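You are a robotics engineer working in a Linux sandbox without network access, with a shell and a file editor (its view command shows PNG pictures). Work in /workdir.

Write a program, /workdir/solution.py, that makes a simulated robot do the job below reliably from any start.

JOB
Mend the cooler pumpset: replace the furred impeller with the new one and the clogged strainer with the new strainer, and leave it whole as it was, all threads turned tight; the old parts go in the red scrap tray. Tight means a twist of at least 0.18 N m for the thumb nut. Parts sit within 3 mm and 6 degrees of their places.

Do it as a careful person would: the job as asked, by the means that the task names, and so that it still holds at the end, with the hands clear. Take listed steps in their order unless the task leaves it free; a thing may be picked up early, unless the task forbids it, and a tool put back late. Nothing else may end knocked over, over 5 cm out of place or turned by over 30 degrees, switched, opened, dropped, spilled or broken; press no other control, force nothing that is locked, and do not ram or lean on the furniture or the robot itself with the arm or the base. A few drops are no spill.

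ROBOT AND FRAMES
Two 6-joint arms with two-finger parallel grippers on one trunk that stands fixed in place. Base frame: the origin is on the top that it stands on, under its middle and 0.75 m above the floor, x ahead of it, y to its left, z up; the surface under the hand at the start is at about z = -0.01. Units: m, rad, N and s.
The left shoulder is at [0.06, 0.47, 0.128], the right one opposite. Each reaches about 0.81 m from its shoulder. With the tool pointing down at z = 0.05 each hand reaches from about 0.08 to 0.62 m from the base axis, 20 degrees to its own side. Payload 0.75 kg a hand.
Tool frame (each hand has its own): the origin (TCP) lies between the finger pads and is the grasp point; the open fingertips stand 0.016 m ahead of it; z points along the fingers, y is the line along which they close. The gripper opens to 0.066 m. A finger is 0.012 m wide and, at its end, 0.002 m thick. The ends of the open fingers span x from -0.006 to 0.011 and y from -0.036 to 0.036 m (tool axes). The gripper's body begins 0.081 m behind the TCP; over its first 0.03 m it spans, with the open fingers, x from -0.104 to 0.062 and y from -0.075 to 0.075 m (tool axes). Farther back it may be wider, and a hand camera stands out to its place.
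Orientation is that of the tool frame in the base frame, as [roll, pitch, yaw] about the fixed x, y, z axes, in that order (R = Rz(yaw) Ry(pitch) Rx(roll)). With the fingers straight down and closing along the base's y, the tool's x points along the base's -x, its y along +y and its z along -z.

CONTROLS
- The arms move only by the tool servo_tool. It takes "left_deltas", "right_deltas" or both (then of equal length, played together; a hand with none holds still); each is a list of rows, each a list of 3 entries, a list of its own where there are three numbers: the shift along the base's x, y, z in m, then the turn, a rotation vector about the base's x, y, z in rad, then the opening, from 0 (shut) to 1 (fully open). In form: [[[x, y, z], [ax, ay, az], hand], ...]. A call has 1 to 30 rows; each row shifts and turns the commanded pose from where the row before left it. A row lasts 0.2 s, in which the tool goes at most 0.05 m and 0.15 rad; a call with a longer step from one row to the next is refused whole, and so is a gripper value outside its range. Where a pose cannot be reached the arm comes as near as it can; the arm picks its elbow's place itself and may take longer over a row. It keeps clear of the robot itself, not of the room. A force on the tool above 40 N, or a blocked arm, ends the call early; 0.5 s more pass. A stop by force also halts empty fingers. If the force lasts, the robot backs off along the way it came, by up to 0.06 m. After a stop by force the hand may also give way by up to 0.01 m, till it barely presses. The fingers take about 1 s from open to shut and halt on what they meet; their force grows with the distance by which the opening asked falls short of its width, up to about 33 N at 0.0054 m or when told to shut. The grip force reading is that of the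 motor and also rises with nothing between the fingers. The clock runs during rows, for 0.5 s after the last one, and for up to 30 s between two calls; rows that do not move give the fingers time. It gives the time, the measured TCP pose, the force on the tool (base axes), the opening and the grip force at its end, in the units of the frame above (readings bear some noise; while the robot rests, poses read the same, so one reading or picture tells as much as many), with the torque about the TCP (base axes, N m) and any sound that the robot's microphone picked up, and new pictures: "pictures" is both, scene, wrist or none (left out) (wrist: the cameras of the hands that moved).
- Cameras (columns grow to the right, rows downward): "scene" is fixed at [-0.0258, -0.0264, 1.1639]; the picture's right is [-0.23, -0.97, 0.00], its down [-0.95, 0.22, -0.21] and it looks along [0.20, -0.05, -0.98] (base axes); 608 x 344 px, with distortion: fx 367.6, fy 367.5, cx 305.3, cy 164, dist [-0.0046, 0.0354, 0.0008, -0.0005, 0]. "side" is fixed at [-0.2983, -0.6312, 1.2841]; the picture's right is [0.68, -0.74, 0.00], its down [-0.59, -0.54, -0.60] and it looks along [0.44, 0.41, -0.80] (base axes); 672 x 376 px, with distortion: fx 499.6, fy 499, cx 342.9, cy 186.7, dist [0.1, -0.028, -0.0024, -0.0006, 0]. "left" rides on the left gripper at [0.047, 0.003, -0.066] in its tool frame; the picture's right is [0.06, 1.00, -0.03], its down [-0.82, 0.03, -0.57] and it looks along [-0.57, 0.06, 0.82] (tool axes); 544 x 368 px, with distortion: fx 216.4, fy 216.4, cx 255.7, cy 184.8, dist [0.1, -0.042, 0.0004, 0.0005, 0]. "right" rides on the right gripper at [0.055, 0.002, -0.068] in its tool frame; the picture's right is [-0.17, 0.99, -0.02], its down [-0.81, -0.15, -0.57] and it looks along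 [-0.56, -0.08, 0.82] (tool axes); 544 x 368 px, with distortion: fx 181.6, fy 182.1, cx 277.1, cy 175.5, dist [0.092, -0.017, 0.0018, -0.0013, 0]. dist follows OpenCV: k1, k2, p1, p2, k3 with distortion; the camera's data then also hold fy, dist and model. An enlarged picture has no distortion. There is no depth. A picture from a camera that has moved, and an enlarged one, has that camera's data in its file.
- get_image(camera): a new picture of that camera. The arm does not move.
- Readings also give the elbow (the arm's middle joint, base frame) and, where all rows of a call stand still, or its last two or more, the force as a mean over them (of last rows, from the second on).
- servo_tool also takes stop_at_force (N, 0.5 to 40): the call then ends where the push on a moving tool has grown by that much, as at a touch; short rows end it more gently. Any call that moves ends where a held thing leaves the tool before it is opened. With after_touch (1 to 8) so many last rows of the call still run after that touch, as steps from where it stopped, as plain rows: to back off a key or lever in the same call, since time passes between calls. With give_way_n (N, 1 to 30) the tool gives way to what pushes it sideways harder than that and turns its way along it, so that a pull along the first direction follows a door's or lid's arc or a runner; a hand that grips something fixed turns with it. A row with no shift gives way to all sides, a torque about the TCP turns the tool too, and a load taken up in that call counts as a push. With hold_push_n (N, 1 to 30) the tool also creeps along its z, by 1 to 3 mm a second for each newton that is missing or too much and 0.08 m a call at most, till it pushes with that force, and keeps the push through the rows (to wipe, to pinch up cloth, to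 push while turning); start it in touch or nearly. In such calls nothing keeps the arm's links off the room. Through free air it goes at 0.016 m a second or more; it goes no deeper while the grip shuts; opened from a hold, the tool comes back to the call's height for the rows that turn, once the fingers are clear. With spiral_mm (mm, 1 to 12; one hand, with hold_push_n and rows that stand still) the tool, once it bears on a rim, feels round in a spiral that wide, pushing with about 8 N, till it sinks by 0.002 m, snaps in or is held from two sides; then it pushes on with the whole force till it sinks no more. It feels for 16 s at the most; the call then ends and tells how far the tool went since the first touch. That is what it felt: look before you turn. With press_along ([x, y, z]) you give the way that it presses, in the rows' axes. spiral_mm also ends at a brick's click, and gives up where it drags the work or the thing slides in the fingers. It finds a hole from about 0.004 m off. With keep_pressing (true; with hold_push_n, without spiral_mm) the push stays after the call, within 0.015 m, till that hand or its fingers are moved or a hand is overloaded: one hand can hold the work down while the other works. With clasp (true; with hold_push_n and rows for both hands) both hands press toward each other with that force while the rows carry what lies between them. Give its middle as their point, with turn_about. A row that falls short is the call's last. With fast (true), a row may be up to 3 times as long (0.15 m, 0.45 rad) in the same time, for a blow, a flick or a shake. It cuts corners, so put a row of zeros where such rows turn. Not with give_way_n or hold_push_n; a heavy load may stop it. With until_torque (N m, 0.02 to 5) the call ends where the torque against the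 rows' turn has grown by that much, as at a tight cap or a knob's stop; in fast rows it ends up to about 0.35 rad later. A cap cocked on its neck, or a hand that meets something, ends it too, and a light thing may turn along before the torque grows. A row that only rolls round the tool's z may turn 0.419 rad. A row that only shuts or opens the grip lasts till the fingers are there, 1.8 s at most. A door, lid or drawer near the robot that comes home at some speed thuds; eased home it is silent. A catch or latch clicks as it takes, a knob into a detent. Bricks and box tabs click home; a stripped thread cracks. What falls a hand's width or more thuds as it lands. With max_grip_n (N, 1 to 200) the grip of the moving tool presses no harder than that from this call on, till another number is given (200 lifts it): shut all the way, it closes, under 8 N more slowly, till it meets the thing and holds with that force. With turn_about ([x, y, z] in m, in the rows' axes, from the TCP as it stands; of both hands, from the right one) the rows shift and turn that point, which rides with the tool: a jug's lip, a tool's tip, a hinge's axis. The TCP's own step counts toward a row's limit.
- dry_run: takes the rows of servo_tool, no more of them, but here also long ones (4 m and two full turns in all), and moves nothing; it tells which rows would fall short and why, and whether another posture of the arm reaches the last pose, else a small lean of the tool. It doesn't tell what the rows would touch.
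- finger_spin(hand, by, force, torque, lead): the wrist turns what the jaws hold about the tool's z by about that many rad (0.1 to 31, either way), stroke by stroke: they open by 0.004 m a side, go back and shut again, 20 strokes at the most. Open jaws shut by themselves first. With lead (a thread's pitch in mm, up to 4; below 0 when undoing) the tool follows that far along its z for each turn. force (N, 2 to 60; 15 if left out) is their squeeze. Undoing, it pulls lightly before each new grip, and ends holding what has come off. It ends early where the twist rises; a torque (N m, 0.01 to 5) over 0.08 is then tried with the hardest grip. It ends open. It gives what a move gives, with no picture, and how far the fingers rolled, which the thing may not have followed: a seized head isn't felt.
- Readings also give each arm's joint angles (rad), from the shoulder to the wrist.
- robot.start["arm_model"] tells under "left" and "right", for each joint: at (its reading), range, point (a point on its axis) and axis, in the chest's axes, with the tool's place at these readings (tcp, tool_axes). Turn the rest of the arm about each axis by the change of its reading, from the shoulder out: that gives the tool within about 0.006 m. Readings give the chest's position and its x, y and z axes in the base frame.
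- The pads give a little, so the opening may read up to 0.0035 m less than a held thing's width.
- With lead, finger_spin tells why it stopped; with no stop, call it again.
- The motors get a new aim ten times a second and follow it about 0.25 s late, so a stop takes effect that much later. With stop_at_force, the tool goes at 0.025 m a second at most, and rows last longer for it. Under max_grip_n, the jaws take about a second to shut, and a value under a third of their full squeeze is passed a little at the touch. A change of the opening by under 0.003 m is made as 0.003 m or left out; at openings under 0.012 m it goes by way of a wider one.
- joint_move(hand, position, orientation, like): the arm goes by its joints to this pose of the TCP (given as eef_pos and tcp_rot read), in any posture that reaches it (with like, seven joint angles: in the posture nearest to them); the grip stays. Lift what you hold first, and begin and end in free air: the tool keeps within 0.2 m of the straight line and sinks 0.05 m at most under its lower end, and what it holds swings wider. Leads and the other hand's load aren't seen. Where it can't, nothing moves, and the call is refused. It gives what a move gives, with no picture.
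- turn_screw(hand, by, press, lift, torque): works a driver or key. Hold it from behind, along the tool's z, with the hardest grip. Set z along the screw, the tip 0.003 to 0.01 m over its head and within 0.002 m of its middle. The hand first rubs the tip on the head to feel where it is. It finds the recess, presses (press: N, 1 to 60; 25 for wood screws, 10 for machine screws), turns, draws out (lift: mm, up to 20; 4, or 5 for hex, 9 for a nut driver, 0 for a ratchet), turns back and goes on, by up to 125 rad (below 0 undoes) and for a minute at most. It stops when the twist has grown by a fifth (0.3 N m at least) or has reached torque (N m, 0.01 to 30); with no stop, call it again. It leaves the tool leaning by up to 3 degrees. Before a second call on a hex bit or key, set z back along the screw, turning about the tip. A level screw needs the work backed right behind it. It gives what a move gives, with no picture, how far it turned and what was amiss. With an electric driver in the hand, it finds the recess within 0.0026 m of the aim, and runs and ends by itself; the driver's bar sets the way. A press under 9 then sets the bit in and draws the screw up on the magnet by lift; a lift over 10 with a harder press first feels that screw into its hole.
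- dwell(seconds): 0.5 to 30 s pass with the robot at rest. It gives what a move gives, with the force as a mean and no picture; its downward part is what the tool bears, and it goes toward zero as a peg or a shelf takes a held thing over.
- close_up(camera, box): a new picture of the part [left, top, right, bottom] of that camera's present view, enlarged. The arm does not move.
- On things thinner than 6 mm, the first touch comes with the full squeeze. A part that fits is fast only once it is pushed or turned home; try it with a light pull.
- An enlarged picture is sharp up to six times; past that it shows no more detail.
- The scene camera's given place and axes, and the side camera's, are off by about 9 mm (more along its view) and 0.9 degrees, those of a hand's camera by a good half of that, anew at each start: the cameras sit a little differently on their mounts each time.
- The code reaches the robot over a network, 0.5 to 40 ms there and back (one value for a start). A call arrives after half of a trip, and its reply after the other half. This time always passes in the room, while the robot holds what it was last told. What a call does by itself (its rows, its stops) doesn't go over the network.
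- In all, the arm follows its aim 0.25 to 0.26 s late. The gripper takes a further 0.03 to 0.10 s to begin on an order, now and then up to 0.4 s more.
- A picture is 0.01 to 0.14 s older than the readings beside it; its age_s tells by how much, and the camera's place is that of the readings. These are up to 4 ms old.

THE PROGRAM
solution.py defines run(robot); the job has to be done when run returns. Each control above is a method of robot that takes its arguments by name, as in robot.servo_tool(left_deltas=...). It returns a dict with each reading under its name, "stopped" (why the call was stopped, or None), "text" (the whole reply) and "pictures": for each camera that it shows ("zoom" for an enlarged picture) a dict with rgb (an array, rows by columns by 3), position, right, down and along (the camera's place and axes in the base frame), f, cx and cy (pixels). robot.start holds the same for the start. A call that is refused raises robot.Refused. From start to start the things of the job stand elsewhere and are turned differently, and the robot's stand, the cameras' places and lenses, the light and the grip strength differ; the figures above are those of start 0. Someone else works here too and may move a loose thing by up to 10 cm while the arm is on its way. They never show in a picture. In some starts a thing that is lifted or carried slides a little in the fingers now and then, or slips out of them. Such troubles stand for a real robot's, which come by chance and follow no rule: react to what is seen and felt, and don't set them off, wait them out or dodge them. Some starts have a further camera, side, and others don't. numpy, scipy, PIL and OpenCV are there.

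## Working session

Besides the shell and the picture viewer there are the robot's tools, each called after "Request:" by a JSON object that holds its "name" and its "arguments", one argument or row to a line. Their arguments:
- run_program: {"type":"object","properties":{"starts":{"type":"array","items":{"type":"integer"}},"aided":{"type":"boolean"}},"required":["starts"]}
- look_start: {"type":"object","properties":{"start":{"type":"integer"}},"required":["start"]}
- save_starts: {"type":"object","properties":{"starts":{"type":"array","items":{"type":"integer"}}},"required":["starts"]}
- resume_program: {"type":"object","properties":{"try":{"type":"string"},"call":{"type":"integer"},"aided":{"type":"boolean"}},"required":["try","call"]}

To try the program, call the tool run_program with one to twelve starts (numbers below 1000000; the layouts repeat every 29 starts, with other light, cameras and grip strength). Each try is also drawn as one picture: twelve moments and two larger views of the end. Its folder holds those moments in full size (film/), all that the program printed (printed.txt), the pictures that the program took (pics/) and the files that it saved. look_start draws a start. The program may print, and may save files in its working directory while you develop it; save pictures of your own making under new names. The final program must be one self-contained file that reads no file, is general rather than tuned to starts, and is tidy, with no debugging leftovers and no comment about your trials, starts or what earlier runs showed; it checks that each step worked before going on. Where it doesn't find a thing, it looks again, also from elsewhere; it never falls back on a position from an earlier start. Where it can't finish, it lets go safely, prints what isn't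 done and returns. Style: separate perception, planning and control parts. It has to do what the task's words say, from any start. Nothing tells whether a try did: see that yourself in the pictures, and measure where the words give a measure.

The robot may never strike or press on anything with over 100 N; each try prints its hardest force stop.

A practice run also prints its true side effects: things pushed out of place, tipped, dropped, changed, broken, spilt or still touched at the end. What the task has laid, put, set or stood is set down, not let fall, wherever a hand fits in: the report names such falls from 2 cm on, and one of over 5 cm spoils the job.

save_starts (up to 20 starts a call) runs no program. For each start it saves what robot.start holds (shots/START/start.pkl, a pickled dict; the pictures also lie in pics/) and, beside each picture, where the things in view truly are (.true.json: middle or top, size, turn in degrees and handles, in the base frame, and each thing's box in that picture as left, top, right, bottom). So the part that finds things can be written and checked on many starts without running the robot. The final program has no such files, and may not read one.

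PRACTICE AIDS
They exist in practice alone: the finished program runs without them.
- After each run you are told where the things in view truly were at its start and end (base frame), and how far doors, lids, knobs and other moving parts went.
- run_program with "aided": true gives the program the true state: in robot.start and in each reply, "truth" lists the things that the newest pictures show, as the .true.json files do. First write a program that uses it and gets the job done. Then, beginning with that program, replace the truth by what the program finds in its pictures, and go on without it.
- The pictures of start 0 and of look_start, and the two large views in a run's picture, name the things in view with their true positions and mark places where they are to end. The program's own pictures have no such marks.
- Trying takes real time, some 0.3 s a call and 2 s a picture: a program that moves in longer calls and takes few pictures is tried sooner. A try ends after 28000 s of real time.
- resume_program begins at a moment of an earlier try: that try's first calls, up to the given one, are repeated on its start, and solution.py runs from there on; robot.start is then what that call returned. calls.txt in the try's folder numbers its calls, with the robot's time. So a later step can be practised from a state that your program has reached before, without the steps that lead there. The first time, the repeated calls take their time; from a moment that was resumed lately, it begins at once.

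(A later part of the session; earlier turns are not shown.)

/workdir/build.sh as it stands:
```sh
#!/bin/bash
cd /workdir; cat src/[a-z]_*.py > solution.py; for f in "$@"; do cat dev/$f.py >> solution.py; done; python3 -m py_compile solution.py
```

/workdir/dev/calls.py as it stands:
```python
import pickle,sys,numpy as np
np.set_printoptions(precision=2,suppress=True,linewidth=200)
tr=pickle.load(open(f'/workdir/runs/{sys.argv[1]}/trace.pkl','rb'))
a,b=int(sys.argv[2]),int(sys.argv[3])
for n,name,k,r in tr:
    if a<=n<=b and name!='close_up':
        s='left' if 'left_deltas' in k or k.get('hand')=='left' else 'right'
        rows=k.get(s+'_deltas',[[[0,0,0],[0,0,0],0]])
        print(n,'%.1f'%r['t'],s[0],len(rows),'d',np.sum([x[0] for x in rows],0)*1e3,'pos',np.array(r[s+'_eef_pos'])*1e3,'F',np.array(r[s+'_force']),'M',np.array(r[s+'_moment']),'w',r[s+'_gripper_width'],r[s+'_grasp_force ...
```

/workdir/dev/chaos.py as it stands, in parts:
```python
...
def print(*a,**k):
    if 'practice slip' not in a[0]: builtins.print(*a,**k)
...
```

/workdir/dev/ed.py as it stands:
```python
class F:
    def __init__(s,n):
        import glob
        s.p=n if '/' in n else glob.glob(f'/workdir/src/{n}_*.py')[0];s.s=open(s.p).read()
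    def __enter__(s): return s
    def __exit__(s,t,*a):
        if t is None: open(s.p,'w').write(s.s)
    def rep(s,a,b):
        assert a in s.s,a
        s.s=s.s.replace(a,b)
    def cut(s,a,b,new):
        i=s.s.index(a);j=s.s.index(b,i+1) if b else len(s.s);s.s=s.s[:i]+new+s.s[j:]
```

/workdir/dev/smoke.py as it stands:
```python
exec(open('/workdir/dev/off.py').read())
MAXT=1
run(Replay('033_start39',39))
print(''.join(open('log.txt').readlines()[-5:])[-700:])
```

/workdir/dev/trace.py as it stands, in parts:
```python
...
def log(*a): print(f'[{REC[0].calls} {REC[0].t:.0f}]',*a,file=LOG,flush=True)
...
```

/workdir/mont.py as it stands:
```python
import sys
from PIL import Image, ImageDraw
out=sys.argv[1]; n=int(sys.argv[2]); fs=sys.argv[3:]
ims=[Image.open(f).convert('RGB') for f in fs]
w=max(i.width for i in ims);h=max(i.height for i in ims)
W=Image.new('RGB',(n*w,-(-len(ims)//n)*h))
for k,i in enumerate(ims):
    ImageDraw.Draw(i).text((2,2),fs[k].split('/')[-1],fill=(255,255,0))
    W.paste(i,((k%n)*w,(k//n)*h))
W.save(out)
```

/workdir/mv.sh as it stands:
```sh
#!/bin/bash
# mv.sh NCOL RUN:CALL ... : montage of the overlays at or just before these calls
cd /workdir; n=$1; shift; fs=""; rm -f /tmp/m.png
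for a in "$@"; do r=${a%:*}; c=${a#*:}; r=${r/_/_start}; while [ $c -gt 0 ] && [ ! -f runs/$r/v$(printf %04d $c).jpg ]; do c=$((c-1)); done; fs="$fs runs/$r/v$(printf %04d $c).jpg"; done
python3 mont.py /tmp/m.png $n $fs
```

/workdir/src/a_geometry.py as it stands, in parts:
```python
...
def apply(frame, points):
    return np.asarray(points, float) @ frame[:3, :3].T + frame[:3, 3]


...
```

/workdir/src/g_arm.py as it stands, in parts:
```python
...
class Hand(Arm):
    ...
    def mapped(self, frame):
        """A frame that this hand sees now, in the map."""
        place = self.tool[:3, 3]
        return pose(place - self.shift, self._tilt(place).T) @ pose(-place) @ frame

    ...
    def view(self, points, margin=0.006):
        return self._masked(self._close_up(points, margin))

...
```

```bash
cd /workdir && cat lg.sh; cat > lc.sh <<'EOF'
#!/bin/bash
# lc.sh RUN fromcall tocall
awk -v a=$2 -v b=$3 '{n=substr($1,2)+0; if(n>=a&&n<=b)print}' /workdir/runs/$1/log.txt | sed 's/  */ /g' | cut -c1-${W:-150}
EOF
chmod +x lc.sh; ./lc.sh 036_start6 548 650 | grep -v "^\S* \S* \(feed\|roll\)" | head -50; echo; ./lc.sh 036_start5 420 442; ./lc.sh 036_start5 785 806; echo; ./lc.sh 036_start7 90 100
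```

```text
#!/bin/bash
# lg.sh RUN [from step] [to step]
sed -n "/===== ${2:-0} /,/===== ${3:-99} /p" /workdir/runs/$1/log.txt | grep -v '^ ' | tr -s ' ' | cut -c1-${W:-170}
[548 732] watch_mounted 0.79 0.76 rise -0.16 [ 0.18 0.88 -0. 0.07 -0.18 0. ] tool [ 4.06 0.69 59.92] [ 6.09 -0.52] w 0.0658
[548 732] ===== 9 put the right nut on
[552 737] spot_part right nut True 0.84 [ 139.5 -171.16 -5.28 5.35]
[552 737] plan right nut right cost 0.1 slant 0 to pump [ 0.28 -0.09] yaw 3
[556 748] watch_loose 0.66 [ 3.86 3.34 0.23 3.28 -4.81 2.02] map [ 144.54 -171.4 -5.05]
[558 749] watch_loose 0.60 [ 0.59 -1.51 0.37 0.14 -0.16 -0.65] map [ 144.67 -171.69 -4.62]
[561 754] close_on 26.0 of 26.8 hold [ 0.35 -0.23 47.22] [-0.04 0.02]
[563 756] !! TROUBLE practice slip of the right nut at 20 ['move', 'carry_out', 'pick_up', 'glide', 'send']
[568 762] seek_on_pump right nut False 0.60 rise 15.4 [0. 0. 0. 0. 0. 0.]
[573 770] spot_part right nut True 0.85 [ 140.98 -170.51 -5.29 5.28]
[573 770] plan right nut right cost 0.1 slant 0 to pump [ 0.28 -0.09] yaw 3
[576 780] watch_loose 0.69 [ 5.78 2.48 -0.12 2.95 -5.28 1.22] map [ 147.9 -171.73 -5.36]
[577 782] !! servo_tool ['heard: thud']
[579 782] !! TROUBLE the right nut is not where it was ['move', 'carry_out', 'pick_up', 'approach', 'watch_loose']
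[589 796] spot_part right nut True 0.79 [ 132.2 -170.54 1.58 80.37]
[589 796] plan right nut right cost 21.8 slant 45 to table [ 0.23 -0.22] yaw 180
[593 819] watch_loose 0.73 [-6.5 -6.43 -4.93 -1.78 2.23 -0.35] map [ 126.87 -180.98 -2.63]
[596 822] watch_loose 0.53 [ 0.49 0.51 0.28 7.75 0.71 -1.84] map [ 126.94 -179.32 -2.46]
[599 827] !! TROUBLE the right hand met something ['move', 'carry_out', 'pick_up', 'settle', 'inch']
[609 841] spot_part right nut True 0.79 [ 132.17 -170.47 1.59 80.58]
[609 841] plan right nut right cost 23.6 slant -45 to table [ 0.23 -0.22] yaw 0
[613 864] watch_loose 0.76 [-6. -5.13 -5.9 3.35 2.67 -1.02] map [ 127.37 -179.68 -3.52]
[615 866] watch_loose 0.78 [ 0.34 -0.45 0.82 -0.03 0.1 -0.16] map [ 127.14 -179.02 -2.7 ]
[618 870] close_on 25.7 of 26.8 hold [31.08 1.42 35.97] [-40.71 0.3 ]
[620 871] watch_held 0.81 hold [32.28 0.62 35.96] [-41.41 -0.94] 
[623 879] watch_held 0.87 hold [31.2 0.08 39.32] [-39.33 -0.2 ] 
[640 896] watch_loose 0.79 [-0.67 0.6 0.1 -2.51 1.98 2.89] map [ 229.6 -221.06 -10.36]
[644 902] spot_part right nut True 0.84 [ 231.46 -215.8 -5.41 4.39]
[644 902] plan right nut right cost 0.5 slant 0 to pump [ 0.28 -0.09] yaw -12
[647 910] watch_loose 0.79 [ 3.64 4.39 3.08 3.76 -2.53 9.6 ] map [ 235.12 -215.24 -2.34]
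[649 912] watch_loose 0.60 [ 1.23 -1.7 -3.67 -0.05 0.2 -0.16] map [ 236.28 -215.7 -5.97]

[421 597] spot_part furred impeller True 0.81 [418.45 268.15 -5.75 0.57]
[421 597] ===== 6 fit the new impeller
[424 597] spot_part new impeller True 0.85 [136.32 -73.94 -5.53 1.06]
[424 597] plan new impeller left cost 0.0 slant 0 to pump [0.34 0.02] yaw 1
[428 607] watch_loose 0.79 [-6.32 -3.4 3.01 -0.2 -0.76 0.45] map [130.55 -75.96 -2.58]
[430 608] !! TROUBLE the new impeller is not where it was ['move', 'carry_out', 'pick_up', 'approach', 'watch_loose']
[441 623] spot_part new impeller True 0.83 [ 67.57 -119.13 -5.6 0.91]
[441 623] plan new impeller left cost 2.0 slant 6 to pump [0.34 0.02] yaw 16
[788 1046] spot_part left nut True 0.79 [287.32 207.68 -5.89 0.8 ]
[788 1046] plan left nut left cost 0.0 slant 0 to pump [0.34 0.08] yaw 1
[792 1057] watch_loose 0.67 [ 0.91 -1.47 1.71 -1.03 -0.34 0.03] map [288.1 207.69 -4.17]
[794 1058] !! TROUBLE the left nut is not where it was ['move', 'carry_out', 'pick_up', 'approach', 'watch_loose']
[804 1073] spot_part left nut True 0.81 [287.2 208.08 -5.82 1.33]
[804 1073] plan left nut left cost 0.0 slant 0 to pump [0.34 0.08] yaw 1

[91 154] feed left -2.1 F [ -8. -10.6 -7.5] err [ 0.2 -0.2 -2.1 -0.03 0.05 -0.11]
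[92 154] watch_held 0.65 0.68 hold [ 0.58 -0.4 45.52] [-0.51 0.49] rel [ 0.47 -0.62 18.36] tilt [ 0.38 -0.46] yaw 0.0
[94 156] feed left -0.4 F [-10.3 -13.4 -8.7] err [ 0. 0.4 -0.4 0.1 0.06 -0. ]
[96 157] watch_held 0.62 hold [ 0.58 -0.33 45.44] [-0.45 0.49] rel [ 0.52 -2.26 33.01] tilt [0.68 0.1 ] yaw 0.0
[97 161] !! servo_tool ['heard: thud', 'stopped in row 9 (right hand): the held thing left the tool; the commanded pose is now the measured one']
[97 161] !! TROUBLE the right nut slipped from the fingers ['set_down', 'travel', 'glide', 'send', 'send']
```

```bash
cd /workdir && python3 dev/calls.py 036_start6 574 580 q | cut -c1-150; ./mv.sh 3 036_6:558 036_6:576 036_6:579 036_6:596 036_5:792 036_5:794
```

```text
574 773.1 r 3 d [0. 0. 0.] pos [ 290.2 -522.3  278.5] F [-6.2  2.6 -4.4] M [ 0.04  0.35 -0.03] w 0.0409 0.1 q [-0.23, -0.391, 1.792, 0.009, 1.742, -0.
575 780.0 r 30 d [-150.08  358.56 -170.01] pos [ 143.3 -163.1  112.6] F [0.5 0.5 5.9] M [-0.37  0.03 -0.01] w 0.0409 0.0 q [1.251, -0.028, 2.004, 0.09
577 781.5 r 4 d [  1.74  -0.78 -39.82] pos [ 144.8 -165.7   71.1] F [2.1 2.6 5.8] M [-0.33  0.15 -0.02] w 0.0409 0.0 q [1.292, -0.016, 2.143, 0.014, 0
578 782.4 r 2 d [1.74 6.22 4.94] pos [ 145.6 -163.9   72.5] F [-1.1 -9.7 -2.1] M [ 0.21 -0.11  0.02] w 0.0409 0.0 q [1.292, -0.016, 2.138, 0.014, 0.98
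580 784.3 l 2 d [-0.19  0.3  -0.19] pos [287.2 520.4 280. ] F [-2.1 -1.5 -4.9] M [-0.07 -0.01  0.01] w 0.0319 0.1 q [-0.222, -0.407, 1.801, 0.003, 1.7
```

View /tmp/m.png

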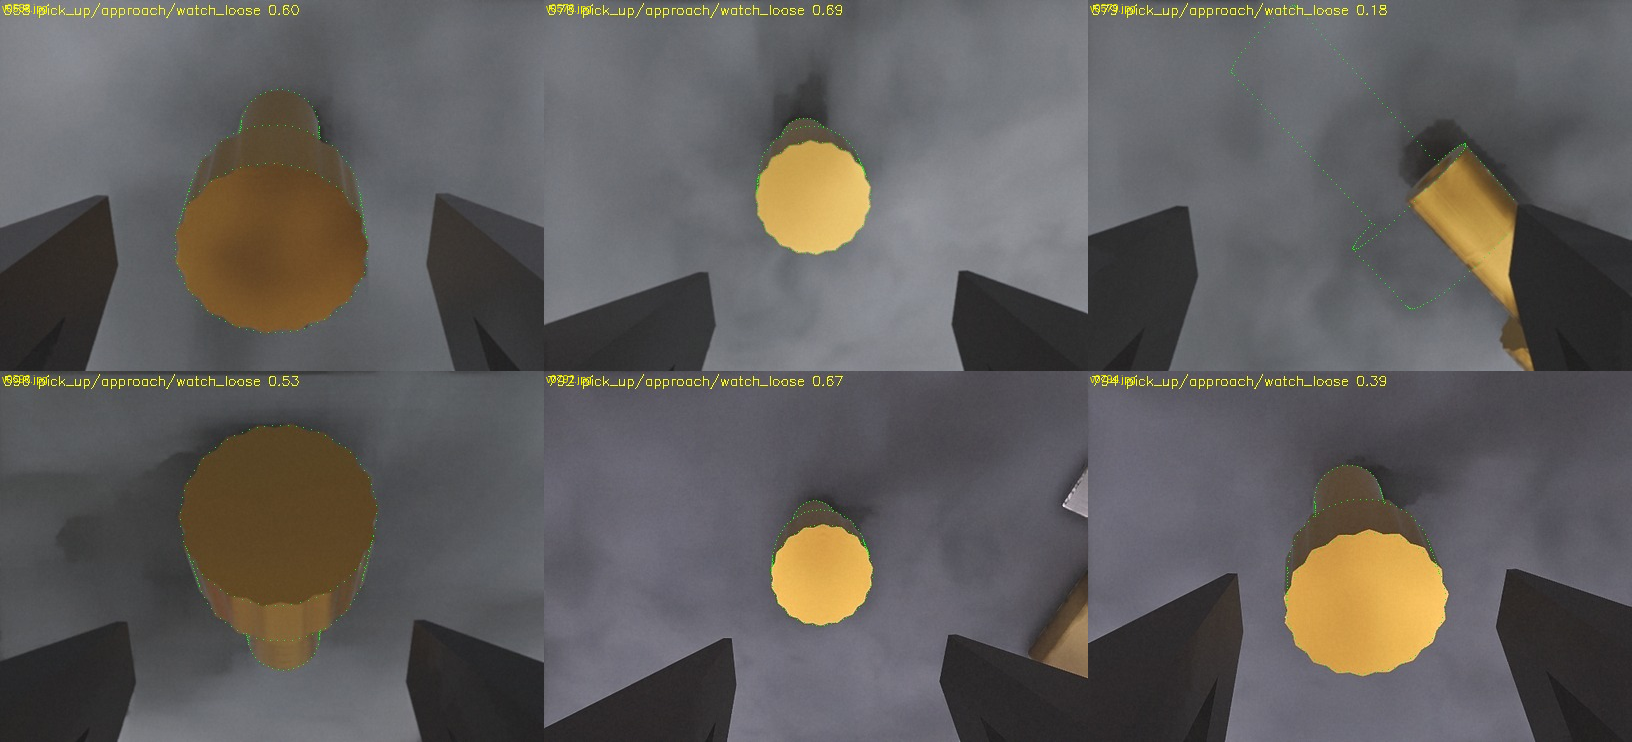

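```bash
cd /workdir && python3 - <<'EOF'
import glob,re,collections
import numpy as np
S=collections.defaultdict(list)
for f in sorted(glob.glob('runs/03[136]_*/log.txt')):
    step=None
    for l in open(f):
        m=re.match(r'\[(\d+) \d+\] ===== (\d+)',l)
        if m: step=int(m[2])
        m=re.match(r'\[(\d+) \d+\] (watch_loose|watch_held|watch_mounted) ([\d. ]+)',l)
        if m:
            v=[float(x) for x in m[3].split()]
            kind={1:'nut',2:'nut',9:'nut',10:'nut',11:'nut',12:'nut',3:'ostr',8:'nstr',4:'cover',7:'cover',5:'oimp',6:'nimp',13:'x'}[step]
            S[m[2],kind].append((v[-1],f[5:-8],m[1]))
            if len(v)>1:S['pump',kind].append((v[0],f[5:-8],m[1]))
for k,v in sorted(S.items()):
    v.sort();print(k,len(v),np.percentile([x[0] for x in v],[2,10,50]).round(2),[(a,b.replace('start',''),c) for a,b,c in v[:3]])
EOF
```

```text
('pump', 'cover') 250 [0.65 0.7  0.79] [(0.63, '036_7', '483'), (0.64, '033_39', '499'), (0.64, '036_7', '485')]
('pump', 'nimp') 236 [0.62 0.66 0.73] [(0.58, '033_95', '466'), (0.58, '033_95', '469'), (0.61, '033_60', '475')]
('pump', 'nstr') 240 [0.63 0.65 0.74] [(0.61, '033_60', '580'), (0.62, '036_2', '564'), (0.63, '031_31', '657')]
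('pump', 'nut') 1429 [0.54 0.58 0.66] [(0.5, '036_5', '639'), (0.5, '036_5', '643'), (0.51, '036_2', '592')]
('pump', 'oimp') 58 [0.67 0.68 0.74] [(0.66, '036_7', '353'), (0.67, '031_31', '469'), (0.67, '031_66', '411')]
('pump', 'ostr') 139 [0.54 0.62 0.74] [(0.5, '031_14', '370'), (0.51, '031_14', '268'), (0.52, '031_14', '282')]
('watch_held', 'cover') 248 [0.62 0.67 0.71] [(0.57, '031_66', '564'), (0.61, '031_66', '548'), (0.62, '031_66', '384')]
('watch_held', 'nimp') 239 [0.55 0.62 0.7 ] [(0.5, '033_95', '469'), (0.51, '033_95', '466'), (0.52, '036_3', '391')]
('watch_held', 'nstr') 240 [0.63 0.71 0.76] [(0.59, '033_60', '576'), (0.62, '033_60', '543'), (0.62, '033_60', '550')]
('watch_held', 'nut') 593 [0.54 0.58 0.66] [(0.36, '036_7', '203'), (0.37, '031_36', '682'), (0.46, '036_7', '601')]
('watch_held', 'oimp') 64 [0.63 0.65 0.72] [(0.53, '033_60', '416'), (0.63, '031_66', '455'), (0.63, '031_66', '462')]
('watch_held', 'ostr') 142 [0.54 0.63 0.72] [(0.38, '033_72', '233'), (0.49, '031_14', '296'), (0.53, '031_14', '282')]
('watch_loose', 'cover') 82 [0.77 0.8  0.84] [(0.76, '031_66', '541'), (0.76, '033_60', '488'), (0.77, '031_66', '399')]
('watch_loose', 'nimp') 65 [0.65 0.7  0.76] [(0.64, '033_95', '440'), (0.65, '033_39', '419'), (0.66, '033_68', '407')]
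('watch_loose', 'nstr') 54 [0.69 0.73 0.8 ] [(0.66, '036_7', '513'), (0.69, '033_42', '542'), (0.7, '033_71', '524')]
('watch_loose', 'nut') 192 [0.47 0.53 0.64] [(0.46, '031_34', '115'), (0.46, '031_41', '601'), (0.46, '033_71', '725')]
('watch_loose', 'oimp') 44 [0.67 0.71 0.78] [(0.67, '031_66', '476'), (0.67, '033_70', '429'), (0.7, '033_68', '393')]
('watch_loose', 'ostr') 49 [0.74 0.76 0.81] [(0.65, '036_5', '328'), (0.74, '031_66', '356'), (0.74, '036_1', '294')]
('watch_mounted', 'cover') 82 [0.71 0.75 0.79] [(0.67, '031_66', '367'), (0.71, '031_66', '365'), (0.71, '031_66', '568')]
('watch_mounted', 'nimp') 29 [0.66 0.69 0.75] [(0.65, '036_3', '425'), (0.66, '033_95', '486'), (0.67, '036_3', '423')]
('watch_mounted', 'nstr') 26 [0.66 0.7  0.76] [(0.64, '033_71', '571'), (0.68, '033_60', '580'), (0.69, '033_42', '569')]
('watch_mounted', 'nut') 1020 [0.58 0.63 0.71] [(0.49, '031_66', '110'), (0.49, '031_66', '85'), (0.5, '031_66', '56')]
('watch_mounted', 'oimp') 58 [0.78 0.82 0.86] [(0.77, '031_66', '408'), (0.78, '033_60', '381'), (0.79, '031_66', '411')]
('watch_mounted', 'ostr') 67 [0.57 0.63 0.71] [(0.56, '031_59', '247'), (0.57, '031_41', '249'), (0.58, '036_4', '218')]
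```

```bash
cd /workdir && ./lc.sh 036_start7 173 222 | grep -v "feed\|roll"; ./mv.sh 3 036_7:203 036_7:601 031_36:682
```

```text
[173 304] !! TROUBLE practice slip of the left nut at 29 ['remove_nut', 'unscrew', 'draw_off', 'glide', 'send']
[179 316] seek_on_pump left nut True 0.61 0.73 rise 5.9 [-0.39 0.04 0. -0.21 18.5 3.85]
[184 326] plan left nut left cost 3.0 slant 24 to table [0.39 0.15] yaw -15
[188 337] watch_mounted 0.61 0.71 rise 5.34 [-1.36 -0.13 -0. 0.21 19.77 3.77] tool [-22.5 0.51 83.87] [ 4.88 -4.37] w 0.0341
[190 338] watch_mounted 0.58 0.67 rise 4.82 [-0.64 -0.18 0. 0.59 18.19 3.72] tool [-16.78 2.12 68.8 ] [ 5.32 -4.93] w 0.0341
[197 346] close_on 24.2 of 25.4 hold [-14.61 -1.2 43.78] [23.72 0.74]
[203 350] watch_held 0.36 hold [-6.35 0.73 43.49] [19.74 1.7 ] rel [ 6.04 -4.5 32.28] tilt [13.34 0.44] yaw 0.0
[206 360] watch_held 0.54 hold [-9.55 0.77 44.05] [20. -0.47] 
[215 369] watch_loose 0.58 [ 2.36 -4.01 -1.56 -0.81 -1.52 1.39] map [392.31 148.79 -2.52]
[215 369] ===== 3 scrap the clogged strainer
[218 376] plan clogged strainer left cost 2.4 slant 12 to tray [0.22 0.24] yaw -13
[222 390] watch_mounted 0.80 0.75 rise -0.34 [-0.59 -0.35 0. -0.02 -0.31 0.23] tool [-4.32 0.79 87.12] [10.65 -6.44] w 0.066
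```

View /tmp/m.png

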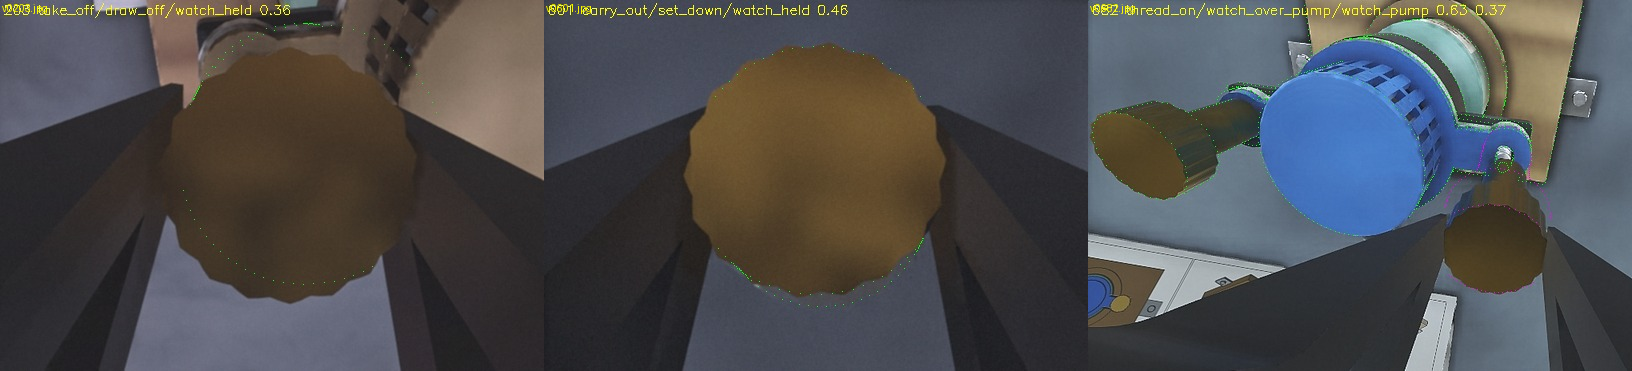

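```bash
cd /workdir && PYTHONPATH=dev python3 - <<'EOF'
from ed import F
with F('h') as f:
    f.rep("view, to_map = self.hand.view(apply(frame, part.bounds), reach), self.hand.mapped(np.eye(4))",
          "view, to_map = self.hand.view(apply(frame, part.bounds), max(reach, 0.018)), self.hand.mapped(np.eye(4))")
    f.rep("view = view or hand.view(apply(frame, part.bounds))","view = view or hand.view(apply(frame, part.bounds), 0.012)")
with F('g') as f:
    f.rep("def view(self, points, margin=0.006):","def view(self, points, margin):")
EOF
grep -n "\.view(" src/*.py dev/trace.py | cut -c1-140; ./build.sh debug trace; python3 -W ignore dev/smoke.py 2>&1 | tail -3 | cut -c1-200
```

```text
src/g_arm.py:244:        view = self.view(apply(inverse(to_map), points), margin)
src/h_job.py:54:        view = hand.view(np.vstack([points, apply(frame, part.bounds)]) if part else points, reach / 2)
src/h_job.py:124:        view = view or hand.view(apply(frame, part.bounds), 0.012)
src/h_job.py:155:        view, to_map = self.hand.view(apply(frame, part.bounds), max(reach, 0.018)), self.hand.mapped(np.eye(4))

[695 974] cpu 104.12235816
```

Request:
{"name": "run_program", "arguments": {
  "starts": [14,63,15,16,17,18,19,20,21,22,23,24]
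}}

```text
start 14: the program ran to its end; ended at 539 s after 360 calls; force stops 0; side effects: none; picture: runs/037_start14/film.png
truly, at the start (base frame, m): new impeller middle [0.243, -0.177, 0.013], turned 111.0 degrees; pump cover middle [0.329, -0.075, 0.137], turned -90.0 degrees; new strainer middle [0.383, -0.244, 0.015], turned 79.0 degrees; thumb nut middle [0.329, -0.024, 0.162], turned 115.0 degrees; thumb nut middle [0.33, -0.126, 0.162], turned 145.0 degrees; clogged strainer middle [0.329, -0.075, 0.15], turned -90.0 degrees; red scrap tray top [0.196, 0.243, 0.001], turned -116.0 degrees; red scrap tray middle [0.196, 0.243, 0.012], turned -116.0 degrees; peg block middle [0.285, -0.493, 0.019], turned -84.0 degrees; cooler pumpset leaflet middle [0.661, -0.284, 0.13], turned -89.0 degrees
truly, at the end (base frame, m): new impeller middle [0.243, -0.177, 0.013], turned 111.0 degrees; pump cover middle [0.196, 0.264, 0.01], turned 31.0 degrees; new strainer middle [0.383, -0.244, 0.015], turned 79.0 degrees; thumb nut middle [0.175, 0.015, 0.021], turned 86.0 degrees; thumb nut middle [0.274, -0.281, 0.021], turned 19.0 degrees; furred impeller middle [0.329, -0.075, 0.126], turned -90.0 degrees; clogged strainer middle [0.196, 0.264, 0.022], turned 31.0 degrees; red scrap tray top [0.196, 0.242, 0.001], turned -116.0 degrees; peg block middle [0.285, -0.493, 0.019], turned -84.0 degrees; red scrap tray middle [0.196, 0.242, 0.012], turned -116.0 degrees
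Trying to take off the cover: the cover is not seen on the pump.
Trying to take off the cover: the cover is not seen on the pump.
Trying to take off the cover: the cover is not seen on the pump.
Trying to take off the cover: the cover is not seen on the pump.
Trying to take off the cover: the cover is not seen on the pump.
Trying to take off the cover: the cover is not seen on the pump.
GAVE UP 4

start 63: the program ran to its end; ended at 1136 s after 927 calls; force stops 0; side effects: none; picture: runs/037_start63/film.png
truly, at the start (base frame, m): new impeller middle [0.132, -0.076, 0.008], turned 109.0 degrees; pump cover middle [0.333, 0.021, 0.141], turned -89.0 degrees; new strainer middle [0.34, -0.209, 0.01], turned -144.0 degrees; thumb nut middle [0.333, 0.075, 0.166], turned -101.0 degrees; thumb nut middle [0.334, -0.034, 0.166], turned -58.0 degrees; clogged strainer middle [0.333, 0.021, 0.154], turned -89.0 degrees; red scrap tray top [0.467, 0.234, -0.004], turned -62.0 degrees; peg block middle [0.222, -0.35, 0.006], turned -79.0 degrees; red scrap tray middle [0.467, 0.234, 0.007], turned -62.0 degrees
truly, at the end (base frame, m): new impeller middle [0.333, 0.02, 0.129], turned -153.0 degrees; pump cover middle [0.334, 0.02, 0.141], turned -89.0 degrees; new strainer middle [0.334, 0.02, 0.154], turned 90.0 degrees; thumb nut middle [0.333, 0.075, 0.165], turned 133.0 degrees; thumb nut middle [0.334, -0.034, 0.165], turned 86.0 degrees; furred impeller middle [0.468, 0.291, 0.012], turned -153.0 degrees; clogged strainer middle [0.464, 0.216, 0.014], turned -24.0 degrees; red scrap tray top [0.467, 0.234, -0.004], turned -62.0 degrees; peg block middle [0.222, -0.35, 0.006], turned -79.0 degrees; red scrap tray middle [0.467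, 0.234, 0.007], turned -62.0 degrees; cooler pumpset leaflet middle [0.633, -0.305, 0.126], turned -85.0 degrees
ALL DONE

start 15: the program ran to its end; ended at 1218 s after 945 calls; force stops 0; side effects: none; picture: runs/037_start15/film.png
truly, at the start (base frame, m): new impeller middle [0.188, -0.169, 0.016], turned 122.0 degrees; pump cover middle [0.332, -0.049, 0.151], turned -97.0 degrees; new strainer middle [0.363, -0.294, 0.018], turned 31.0 degrees; thumb nut middle [0.339, 0.006, 0.176], turned 0.0 degrees; thumb nut middle [0.326, -0.104, 0.177], turned 88.0 degrees; clogged strainer middle [0.332, -0.049, 0.164], turned -97.0 degrees; red scrap tray top [0.422, 0.28, 0.003], turned -103.0 degrees; red scrap tray middle [0.422, 0.28, 0.015], turned -103.0 degrees; cooler pumpset leaflet middle [0.622, -0.284, 0.128], turned -102.0 degrees; peg block middle [0.196, -0.414, 0.013], turned -66.0 degrees
truly, at the end (base frame, m): new impeller middle [0.332, -0.049, 0.138], turned -158.0 degrees; pump cover middle [0.333, -0.049, 0.151], turned -96.0 degrees; new strainer middle [0.333, -0.049, 0.164], turned 84.0 degrees; thumb nut middle [0.339, 0.006, 0.175], turned -79.0 degrees; thumb nut middle [0.326, -0.104, 0.175], turned 161.0 degrees; furred impeller middle [0.404, 0.337, 0.02], turned 31.0 degrees; clogged strainer middle [0.431, 0.26, 0.022], turned -140.0 degrees; red scrap tray top [0.422, 0.28, 0.003], turned -103.0 degrees; peg block middle [0.196, -0.414, 0.013], turned -66.0 degrees; red scrap tray middle [0.422, 0.28, 0.015], turned -103.0 degrees
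ALL DONE

start 16: the program ran to its end; ended at 1026 s after 752 calls; force stops 0; side effects: none; picture: runs/037_start16/film.png
truly, at the start (base frame, m): new impeller middle [0.181, -0.141, 0.008], turned -109.0 degrees; pump cover middle [0.281, -0.032, 0.137], turned -84.0 degrees; new strainer middle [0.41, -0.144, 0.01], turned -77.0 degrees; thumb nut middle [0.276, 0.021, 0.162], turned 148.0 degrees; thumb nut middle [0.286, -0.085, 0.161], turned 86.0 degrees; clogged strainer middle [0.281, -0.032, 0.15], turned -84.0 degrees; red scrap tray top [0.285, 0.195, -0.003], turned -77.0 degrees; red scrap tray middle [0.285, 0.195, 0.007], turned -77.0 degrees; peg block middle [0.296, -0.454, 0.006], turned -45.0 degrees; cooler pumpset leaflet middle [0.631, -0.303, 0.129], turned -81.0 degrees
truly, at the end (base frame, m): new impeller middle [0.281, -0.032, 0.125], turned 34.0 degrees; pump cover middle [0.282, -0.032, 0.137], turned -85.0 degrees; new strainer middle [0.281, -0.032, 0.15], turned 95.0 degrees; thumb nut middle [0.276, 0.021, 0.16], turned -149.0 degrees; thumb nut middle [0.286, -0.085, 0.16], turned 78.0 degrees; furred impeller middle [0.304, 0.251, 0.012], turned 146.0 degrees; clogged strainer middle [0.275, 0.175, 0.014], turned 143.0 degrees; red scrap tray top [0.285, 0.195, -0.003], turned -77.0 degrees; peg block middle [0.296, -0.454, 0.006], turned -45.0 degrees; red scrap tray middle [0.285, 0.195, 0.007], turned -77.0 degrees; cooler pumpset leaflet middle [0.631, -0.303, 0.129], turned -81.0 degrees
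Trying to fit the new impeller: the new impeller has been moved.
ALL DONE

start 17: the program ran to its end; ended at 1041 s after 759 calls; force stops 1, the hardest at 40 N; side effects: none; picture: runs/037_start17/film.png
truly, at the start (base frame, m): new impeller middle [0.398, 0.054, 0.015], turned -176.0 degrees; pump cover middle [0.283, -0.016, 0.137], turned -83.0 degrees; new strainer middle [0.37, -0.306, 0.017], turned 87.0 degrees; thumb nut middle [0.277, 0.034, 0.16], turned -162.0 degrees; thumb nut middle [0.288, -0.066, 0.16], turned -83.0 degrees; clogged strainer middle [0.283, -0.016, 0.149], turned -83.0 degrees; red scrap tray top [0.359, 0.267, 0.003], turned -70.0 degrees; red scrap tray middle [0.359, 0.267, 0.013], turned -70.0 degrees; peg block middle [0.223, -0.395, 0.021], turned -68.0 degrees
truly, at the end (base frame, m): new impeller middle [0.283, -0.016, 0.126], turned -24.0 degrees; pump cover middle [0.282, -0.016, 0.137], turned -84.0 degrees; new strainer middle [0.283, -0.015, 0.149], turned -84.0 degrees; thumb nut middle [0.277, 0.034, 0.16], turned -167.0 degrees; thumb nut middle [0.288, -0.066, 0.16], turned 31.0 degrees; furred impeller middle [0.374, 0.321, 0.018], turned -67.0 degrees; clogged strainer middle [0.358, 0.246, 0.02], turned -30.0 degrees; red scrap tray top [0.359, 0.267, 0.003], turned -70.0 degrees; peg block middle [0.223, -0.395, 0.021], turned -68.0 degrees; red scrap tray middle [0.359, 0.267, 0.013], turned -70.0 degrees; cooler pumpset leaflet middle [0.6, -0.317, 0.139], turned -86.0 degrees
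ALL DONE

start 18: the program ran to its end; ended at 1276 s after 935 calls; force stops 0; side effects: none; picture: runs/037_start18/film.png
truly, at the start (base frame, m): new impeller middle [0.449, -0.284, 0.007], turned 168.0 degrees; pump cover middle [0.309, -0.078, 0.132], turned -88.0 degrees; new strainer middle [0.372, -0.346, 0.009], turned -97.0 degrees; thumb nut middle [0.307, -0.027, 0.156], turned -179.0 degrees; thumb nut middle [0.311, -0.13, 0.156], turned 74.0 degrees; clogged strainer middle [0.309, -0.078, 0.145], turned -88.0 degrees; red scrap tray top [0.24, 0.26, -0.004], turned -118.0 degrees; peg block middle [0.233, -0.43, 0.004], turned -95.0 degrees; red scrap tray middle [0.24, 0.26, 0.007], turned -118.0 degrees; cooler pumpset leaflet middle [0.635, -0.299, 0.117], turned -95.0 degrees
truly, at the end (base frame, m): new impeller middle [0.309, -0.079, 0.121], turned -28.0 degrees; pump cover middle [0.31, -0.078, 0.132], turned -88.0 degrees; new strainer middle [0.31, -0.078, 0.145], turned 92.0 degrees; thumb nut middle [0.307, -0.027, 0.155], turned 54.0 degrees; thumb nut middle [0.311, -0.13, 0.155], turned -148.0 degrees; furred impeller middle [0.228, 0.314, 0.011], turned -119.0 degrees; clogged strainer middle [0.244, 0.238, 0.013], turned -158.0 degrees; red scrap tray top [0.24, 0.26, -0.004], turned -118.0 degrees; peg block middle [0.233, -0.43, 0.004], turned -95.0 degrees; red scrap tray middle [0.24, 0.26, 0.007], turned -118.0 degrees
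Trying to take off the left nut: the left nut slipped from the fingers.
ALL DONE

start 19: the program ran to its end; ended at 1293 s after 1005 calls; force stops 2, the hardest at 40 N; side effects: none; picture: runs/037_start19/film.png
truly, at the start (base frame, m): new impeller middle [0.068, -0.185, 0.01], turned -27.0 degrees; pump cover middle [0.303, -0.053, 0.139], turned -89.0 degrees; new strainer middle [0.348, -0.222, 0.012], turned -41.0 degrees; thumb nut middle [0.303, 0.0, 0.164], turned 178.0 degrees; thumb nut middle [0.304, -0.106, 0.162], turned -89.0 degrees; clogged strainer middle [0.303, -0.053, 0.152], turned -89.0 degrees; red scrap tray top [0.18, 0.223, -0.002], turned -92.0 degrees; red scrap tray middle [0.18, 0.223, 0.009], turned -92.0 degrees; cooler pumpset leaflet middle [0.594, -0.267, 0.137], turned -96.0 degrees; peg block middle [0.291, -0.459, 0.007], turned -115.0 degrees
truly, at the end (base frame, m): new impeller middle [0.303, -0.053, 0.127], turned 90.0 degrees; pump cover middle [0.304, -0.053, 0.139], turned -89.0 degrees; new strainer middle [0.303, -0.053, 0.152], turned -89.0 degrees; thumb nut middle [0.303, 0.0, 0.162], turned 112.0 degrees; thumb nut middle [0.304, -0.106, 0.162], turned -162.0 degrees; furred impeller middle [0.15, 0.18, 0.014], turned 175.0 degrees; clogged strainer middle [0.191, 0.238, 0.016], turned 126.0 degrees; red scrap tray top [0.18, 0.223, -0.002], turned -92.0 degrees; peg block middle [0.291, -0.459, 0.007], turned -115.0 degrees; red scrap tray middle [0.18, 0.223, 0.009], turned -92.0 degrees; cooler pumpset leaflet middle [0.594, -0.267, 0.137], turned -96.0 degrees
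Trying to take off the left nut: the left nut is not where it was.
Trying to put the right nut on: the right nut is not where it was.
Trying to turn the left nut tight: the left arm was stopped on its way.
ALL DONE

start 20: the program ran to its end; ended at 1188 s after 876 calls; force stops 1, the hardest at 40 N; side effects: none; picture: runs/037_start20/film.png
truly, at the start (base frame, m): new impeller middle [0.236, -0.015, 0.012], turned 96.0 degrees; pump cover middle [0.329, 0.006, 0.13], turned -93.0 degrees; new strainer middle [0.179, -0.179, 0.014], turned 93.0 degrees; thumb nut middle [0.332, 0.054, 0.151], turned -93.0 degrees; thumb nut middle [0.327, -0.043, 0.151], turned -93.0 degrees; clogged strainer middle [0.329, 0.006, 0.142], turned -93.0 degrees; red scrap tray top [0.398, 0.3, 0.001], turned -117.0 degrees; red scrap tray middle [0.398, 0.3, 0.012], turned -117.0 degrees; cooler pumpset leaflet middle [0.519, -0.297, 0.129], turned -107.0 degrees; peg block middle [0.278, -0.391, 0.009], turned -48.0 degrees
truly, at the end (base frame, m): new impeller middle [0.329, 0.006, 0.119], turned 91.0 degrees; pump cover middle [0.329, 0.006, 0.13], turned -93.0 degrees; new strainer middle [0.328, 0.006, 0.142], turned 87.0 degrees; thumb nut middle [0.332, 0.054, 0.151], turned 76.0 degrees; thumb nut middle [0.327, -0.043, 0.151], turned 103.0 degrees; furred impeller middle [0.45, 0.327, 0.016], turned 108.0 degrees; clogged strainer middle [0.381, 0.291, 0.018], turned 103.0 degrees; red scrap tray top [0.398, 0.3, 0.001], turned -117.0 degrees; peg block middle [0.278, -0.391, 0.009], turned -48.0 degrees; red scrap tray middle [0.398, 0.3, 0.012], turned -117.0 degrees; cooler pumpset leaflet middle [0.519, -0.297, 0.129], turned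 -107.0 degrees
ALL DONE

start 21: the program ran to its end; ended at 1360 s after 999 calls; force stops 1, the hardest at 40 N; side effects: none; picture: runs/037_start21/film.png
truly, at the start (base frame, m): new impeller middle [0.157, -0.081, 0.012], turned 42.0 degrees; pump cover middle [0.336, -0.043, 0.138], turned -93.0 degrees; new strainer middle [0.294, -0.246, 0.014], turned 161.0 degrees; thumb nut middle [0.338, 0.008, 0.161], turned -108.0 degrees; thumb nut middle [0.333, -0.095, 0.16], turned -93.0 degrees; clogged strainer middle [0.336, -0.043, 0.15], turned -93.0 degrees; red scrap tray top [0.396, 0.203, 0.001], turned -98.0 degrees; red scrap tray middle [0.396, 0.203, 0.013], turned -98.0 degrees; peg block middle [0.245, -0.438, 0.019], turned -46.0 degrees; cooler pumpset leaflet middle [0.622, -0.313, 0.135], turned -94.0 degrees
truly, at the end (base frame, m): new impeller middle [0.335, -0.043, 0.126], turned 24.0 degrees; pump cover middle [0.335, -0.044, 0.138], turned -93.0 degrees; new strainer middle [0.335, -0.044, 0.15], turned -93.0 degrees; thumb nut middle [0.338, 0.008, 0.16], turned 17.0 degrees; thumb nut middle [0.333, -0.095, 0.16], turned 104.0 degrees; furred impeller middle [0.376, 0.247, 0.016], turned -56.0 degrees; clogged strainer middle [0.402, 0.185, 0.018], turned -152.0 degrees; red scrap tray top [0.396, 0.203, 0.001], turned -98.0 degrees; peg block middle [0.245, -0.438, 0.019], turned -46.0 degrees; red scrap tray middle [0.396, 0.203, 0.013], turned -98.0 degrees; cooler pumpset leaflet middle [0.622, -0.313, 0.135], turned -94.0 degrees
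Trying to take off the left nut: the left nut slipped from the fingers.
ALL DONE

start 22: the program ran to its end; ended at 1202 s after 929 calls; force stops 1, the hardest at 40 N; side effects: none; picture: runs/037_start22/film.png
truly, at the start (base frame, m): new impeller middle [0.329, -0.211, 0.014], turned -61.0 degrees; pump cover middle [0.349, 0.027, 0.134], turned -91.0 degrees; new strainer middle [0.214, 0.08, 0.016], turned -111.0 degrees; thumb nut middle [0.35, 0.077, 0.156], turned -91.0 degrees; thumb nut middle [0.348, -0.022, 0.157], turned 28.0 degrees; clogged strainer middle [0.349, 0.027, 0.146], turned -91.0 degrees; red scrap tray top [0.425, 0.309, 0.004], turned -116.0 degrees; peg block middle [0.361, -0.351, 0.012], turned -69.0 degrees; red scrap tray middle [0.425, 0.309, 0.016], turned -116.0 degrees; cooler pumpset leaflet middle [0.577, -0.36, 0.134], turned -94.0 degrees
truly, at the end (base frame, m): new impeller middle [0.349, 0.028, 0.123], turned -34.0 degrees; pump cover middle [0.349, 0.027, 0.134], turned -91.0 degrees; new strainer middle [0.349, 0.027, 0.146], turned -91.0 degrees; thumb nut middle [0.35, 0.077, 0.156], turned -163.0 degrees; thumb nut middle [0.348, -0.022, 0.156], turned -93.0 degrees; furred impeller middle [0.489, 0.335, 0.019], turned 110.0 degrees; clogged strainer middle [0.405, 0.302, 0.02], turned -79.0 degrees; red scrap tray top [0.425, 0.309, 0.004], turned -116.0 degrees; peg block middle [0.361, -0.351, 0.012], turned -69.0 degrees; red scrap tray middle [0.425, 0.309, 0.016], turned -116.0 degrees; cooler pumpset leaflet middle [0.577, -0.36, 0.134], turned -94.0 degrees
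ALL DONE

start 23: the program ran to its end; ended at 1351 s after 1046 calls; force stops 1, the hardest at 40 N; side effects: none; picture: runs/037_start23/film.png
truly, at the start (base frame, m): new impeller middle [0.345, -0.25, 0.013], turned -32.0 degrees; pump cover middle [0.35, 0.02, 0.132], turned -91.0 degrees; new strainer middle [0.165, 0.048, 0.015], turned 62.0 degrees; thumb nut middle [0.351, 0.069, 0.154], turned -91.0 degrees; thumb nut middle [0.349, -0.028, 0.155], turned -110.0 degrees; clogged strainer middle [0.35, 0.02, 0.144], turned -91.0 degrees; red scrap tray top [0.388, 0.251, 0.002], turned -97.0 degrees; red scrap tray middle [0.388, 0.251, 0.013], turned -97.0 degrees; peg block middle [0.253, -0.359, 0.011], turned -92.0 degrees
truly, at the end (base frame, m): new impeller middle [0.35, 0.02, 0.121], turned -151.0 degrees; pump cover middle [0.35, 0.02, 0.132], turned -90.0 degrees; new strainer middle [0.35, 0.02, 0.144], turned 90.0 degrees; thumb nut middle [0.351, 0.069, 0.154], turned -151.0 degrees; thumb nut middle [0.349, -0.028, 0.154], turned -168.0 degrees; furred impeller middle [0.427, 0.292, 0.017], turned -49.0 degrees; clogged strainer middle [0.38, 0.235, 0.019], turned 123.0 degrees; red scrap tray top [0.389, 0.251, 0.002], turned -97.0 degrees; peg block middle [0.253, -0.359, 0.011], turned -92.0 degrees; red scrap tray middle [0.389, 0.251, 0.013], turned -97.0 degrees
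Trying to take off the right nut: the right arm was stopped on its way.
Trying to put the left nut on: the left nut is out of reach.
Trying to put the left nut on: the left nut is out of reach.
Trying to put the left nut on: the left nut is out of reach.
ALL DONE

start 24: the program ran to its end; ended at 1134 s after 852 calls; force stops 0; side effects: none; picture: runs/037_start24/film.png
truly, at the start (base frame, m): new impeller middle [0.334, 0.091, 0.014], turned 116.0 degrees; pump cover middle [0.225, 0.08, 0.141], turned -90.0 degrees; new strainer middle [0.27, -0.122, 0.016], turned -115.0 degrees; thumb nut middle [0.225, 0.133, 0.164], turned 31.0 degrees; thumb nut middle [0.226, 0.028, 0.165], turned 57.0 degrees; clogged strainer middle [0.225, 0.08, 0.153], turned -90.0 degrees; red scrap tray top [0.352, 0.276, 0.002], turned -125.0 degrees; red scrap tray middle [0.352, 0.276, 0.013], turned -125.0 degrees; peg block middle [0.135, -0.324, 0.02], turned -43.0 degrees; cooler pumpset leaflet middle [0.531, -0.169, 0.131], turned -85.0 degrees
truly, at the end (base frame, m): new impeller middle [0.225, 0.08, 0.129], turned -27.0 degrees; pump cover middle [0.225, 0.08, 0.141], turned -90.0 degrees; new strainer middle [0.225, 0.081, 0.153], turned -90.0 degrees; thumb nut middle [0.225, 0.133, 0.164], turned -156.0 degrees; thumb nut middle [0.226, 0.028, 0.164], turned -47.0 degrees; furred impeller middle [0.359, 0.334, 0.018], turned 54.0 degrees; clogged strainer middle [0.353, 0.256, 0.02], turned -163.0 degrees; red scrap tray top [0.352, 0.275, 0.002], turned -125.0 degrees; peg block middle [0.135, -0.324, 0.02], turned -43.0 degrees; red scrap tray middle [0.352, 0.275, 0.013], turned -125.0 degrees
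ALL DONE
```

```bash
cd /workdir; cp -r src src_037; grep -H '!!' runs/037_*/log.txt | grep -v "passed its limit" | sed 's/runs\/037_start//; s/\/log.txt//' | cut -c1-150 | uniq -f2 | head -40; ./lc.sh 037_start14 225 335
```

```text
14:[295 422] !! TROUBLE the cover is not seen on the pump ['move', 'carry_out', 'take_off', 'go_over', 'watch_mounted']
16:[337 489] !! TROUBLE the new impeller has been moved ['attempt', 'move', 'carry_out', 'pick_up', 'approach']
18:[179 284]    !! servo_tool ['heard: thud', 'stopped in row 21 (right hand): the held thing left the tool; the commanded pose is now the measured on
18:[179 284] !! TROUBLE the left nut slipped from the fingers ['park', 'set_down', 'travel', 'glide', 'send']
19:[203 309] !! TROUBLE the left nut is not where it was ['attempt', 'remove_nut', 'park', 'set_down', 'watch_loose']
19:[549 706] !! TROUBLE the right nut is not where it was ['move', 'carry_out', 'pick_up', 'approach', 'watch_loose']
19:[956 1228]    !! servo_tool ['stopped in row 16 (left hand): the arm was blocked (hand on something outside); the commanded pose is now the measure
19:[957 1230] !! TROUBLE the left arm was stopped on its way ['fasten_nut', 'screw_down', 'grip_nut', 'settle', 'glide']
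21:[193 317]    !! servo_tool ['stopped in row 8 (left hand): the held thing left the tool; the commanded pose is now the measured one']
21:[193 317] !! TROUBLE the left nut slipped from the fingers ['attempt', 'remove_nut', 'unscrew', 'roll', 'send']
23:[59 104]    !! servo_tool ['stopped in row 16 (right hand): the arm was blocked (hand on something outside); the commanded pose is now the measured
23:[60 105]    !! servo_tool ['stopped in row 4 (right hand): the arm was blocked (hand on something outside); the commanded pose is now the measured 
23:[60 105] !! TROUBLE the right arm was stopped on its way ['remove_nut', 'unscrew', 'grip_nut', 'settle', 'glide']
23:[832 1084] !! TROUBLE the left nut is out of reach ['<module>', 'run', 'attempt', 'move', 'plan']
[230 333] shove True z 179.7 F [ -5.6 -10. -7.9]
[232 335] feed left -0.2 F [ -7.7 -10.7 -8. ] err [ 0.1 0.3 -0.21 0.12 0.01 0.01]
[234 336] watch_held 0.53 hold [10.69 0.36 31.03] [-3.52 -0.33] rel [ 4.63 -4.65 35.32] tilt [ 3.68 -3.19] yaw -4.7
[236 340] watch_held 0.65 hold [ 9.94 0.11 31.37] [-11.84 -1.07] 
[242 347] feed left 23.4 F [ 0.9 -3.7 12.2] err [ 0.03 -1.17 -23.39 -0.28 0.25 0.51]
[246 351] watch_loose 0.76 [ 3.64 -0.09 0.7 -0.12 0.57 -0.67] map [ 112.1 -136.22 2.01]
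[250 358] spot_part clogged strainer True 0.85 [ 118.09 -142.53 -5.06 1.65]
[250 358] plan clogged strainer left cost 1.2 slant -12 to tray [0.2 0.26] yaw 40
[254 372] watch_loose 0.75 [ 4.83 -4.19 3.41 0.35 1.38 -0.25] map [ 118.62 -148.87 -1.81]
[259 376] watch_loose 0.71 [-1.18 -0.58 -0.45 0.19 0.11 -0.11] map [ 118.96 -148.75 -2.05]
[268 386] close_on 52.2 of 53.4 hold [10.87 1.51 35.12] [-12.48 0.1 ]
[270 387] watch_held 0.63 hold [ 9.06 -0.05 31.08] [-14.23 -0.48] 
[276 398] watch_held 0.67 hold [ 9.15 -0.02 31.14] [-13.62 -1.13] 
[282 404] feed left 24.7 F [-2.1 -1.3 18.5] err [ -0.26 -1.11 -24.7 0.39 0.1 0.16]
[286 407] watch_loose 0.73 [ 0.32 0.97 0.58 -0.03 0.1 -0.07] map [203.57 262.7 7.4 ]
[290 413] spot_part clogged strainer True 0.89 [206.13 267.97 -4.84 1.52]
[290 413] ===== 4 take off the cover
[292 413] plan cover right cost 2.3 slant 0 to table [ 0.11 -0.14] yaw 0
[295 422] !! TROUBLE the cover is not seen on the pump ['move', 'carry_out', 'take_off', 'go_over', 'watch_mounted']
[303 433] plan cover right cost 2.3 slant 0 to table [ 0.11 -0.14] yaw -0
[306 440] !! TROUBLE the cover is not seen on the pump ['move', 'carry_out', 'take_off', 'go_over', 'watch_mounted']
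[314 451] plan cover right cost 2.3 slant 0 to table [ 0.11 -0.14] yaw -0
[317 458] !! TROUBLE the cover is not seen on the pump ['move', 'carry_out', 'take_off', 'go_over', 'watch_mounted']
[325 469] plan cover right cost 2.3 slant 0 to table [ 0.11 -0.14] yaw -0
[328 478] !! TROUBLE the cover is not seen on the pump ['move', 'carry_out', 'take_off', 'go_over', 'watch_mounted']
```

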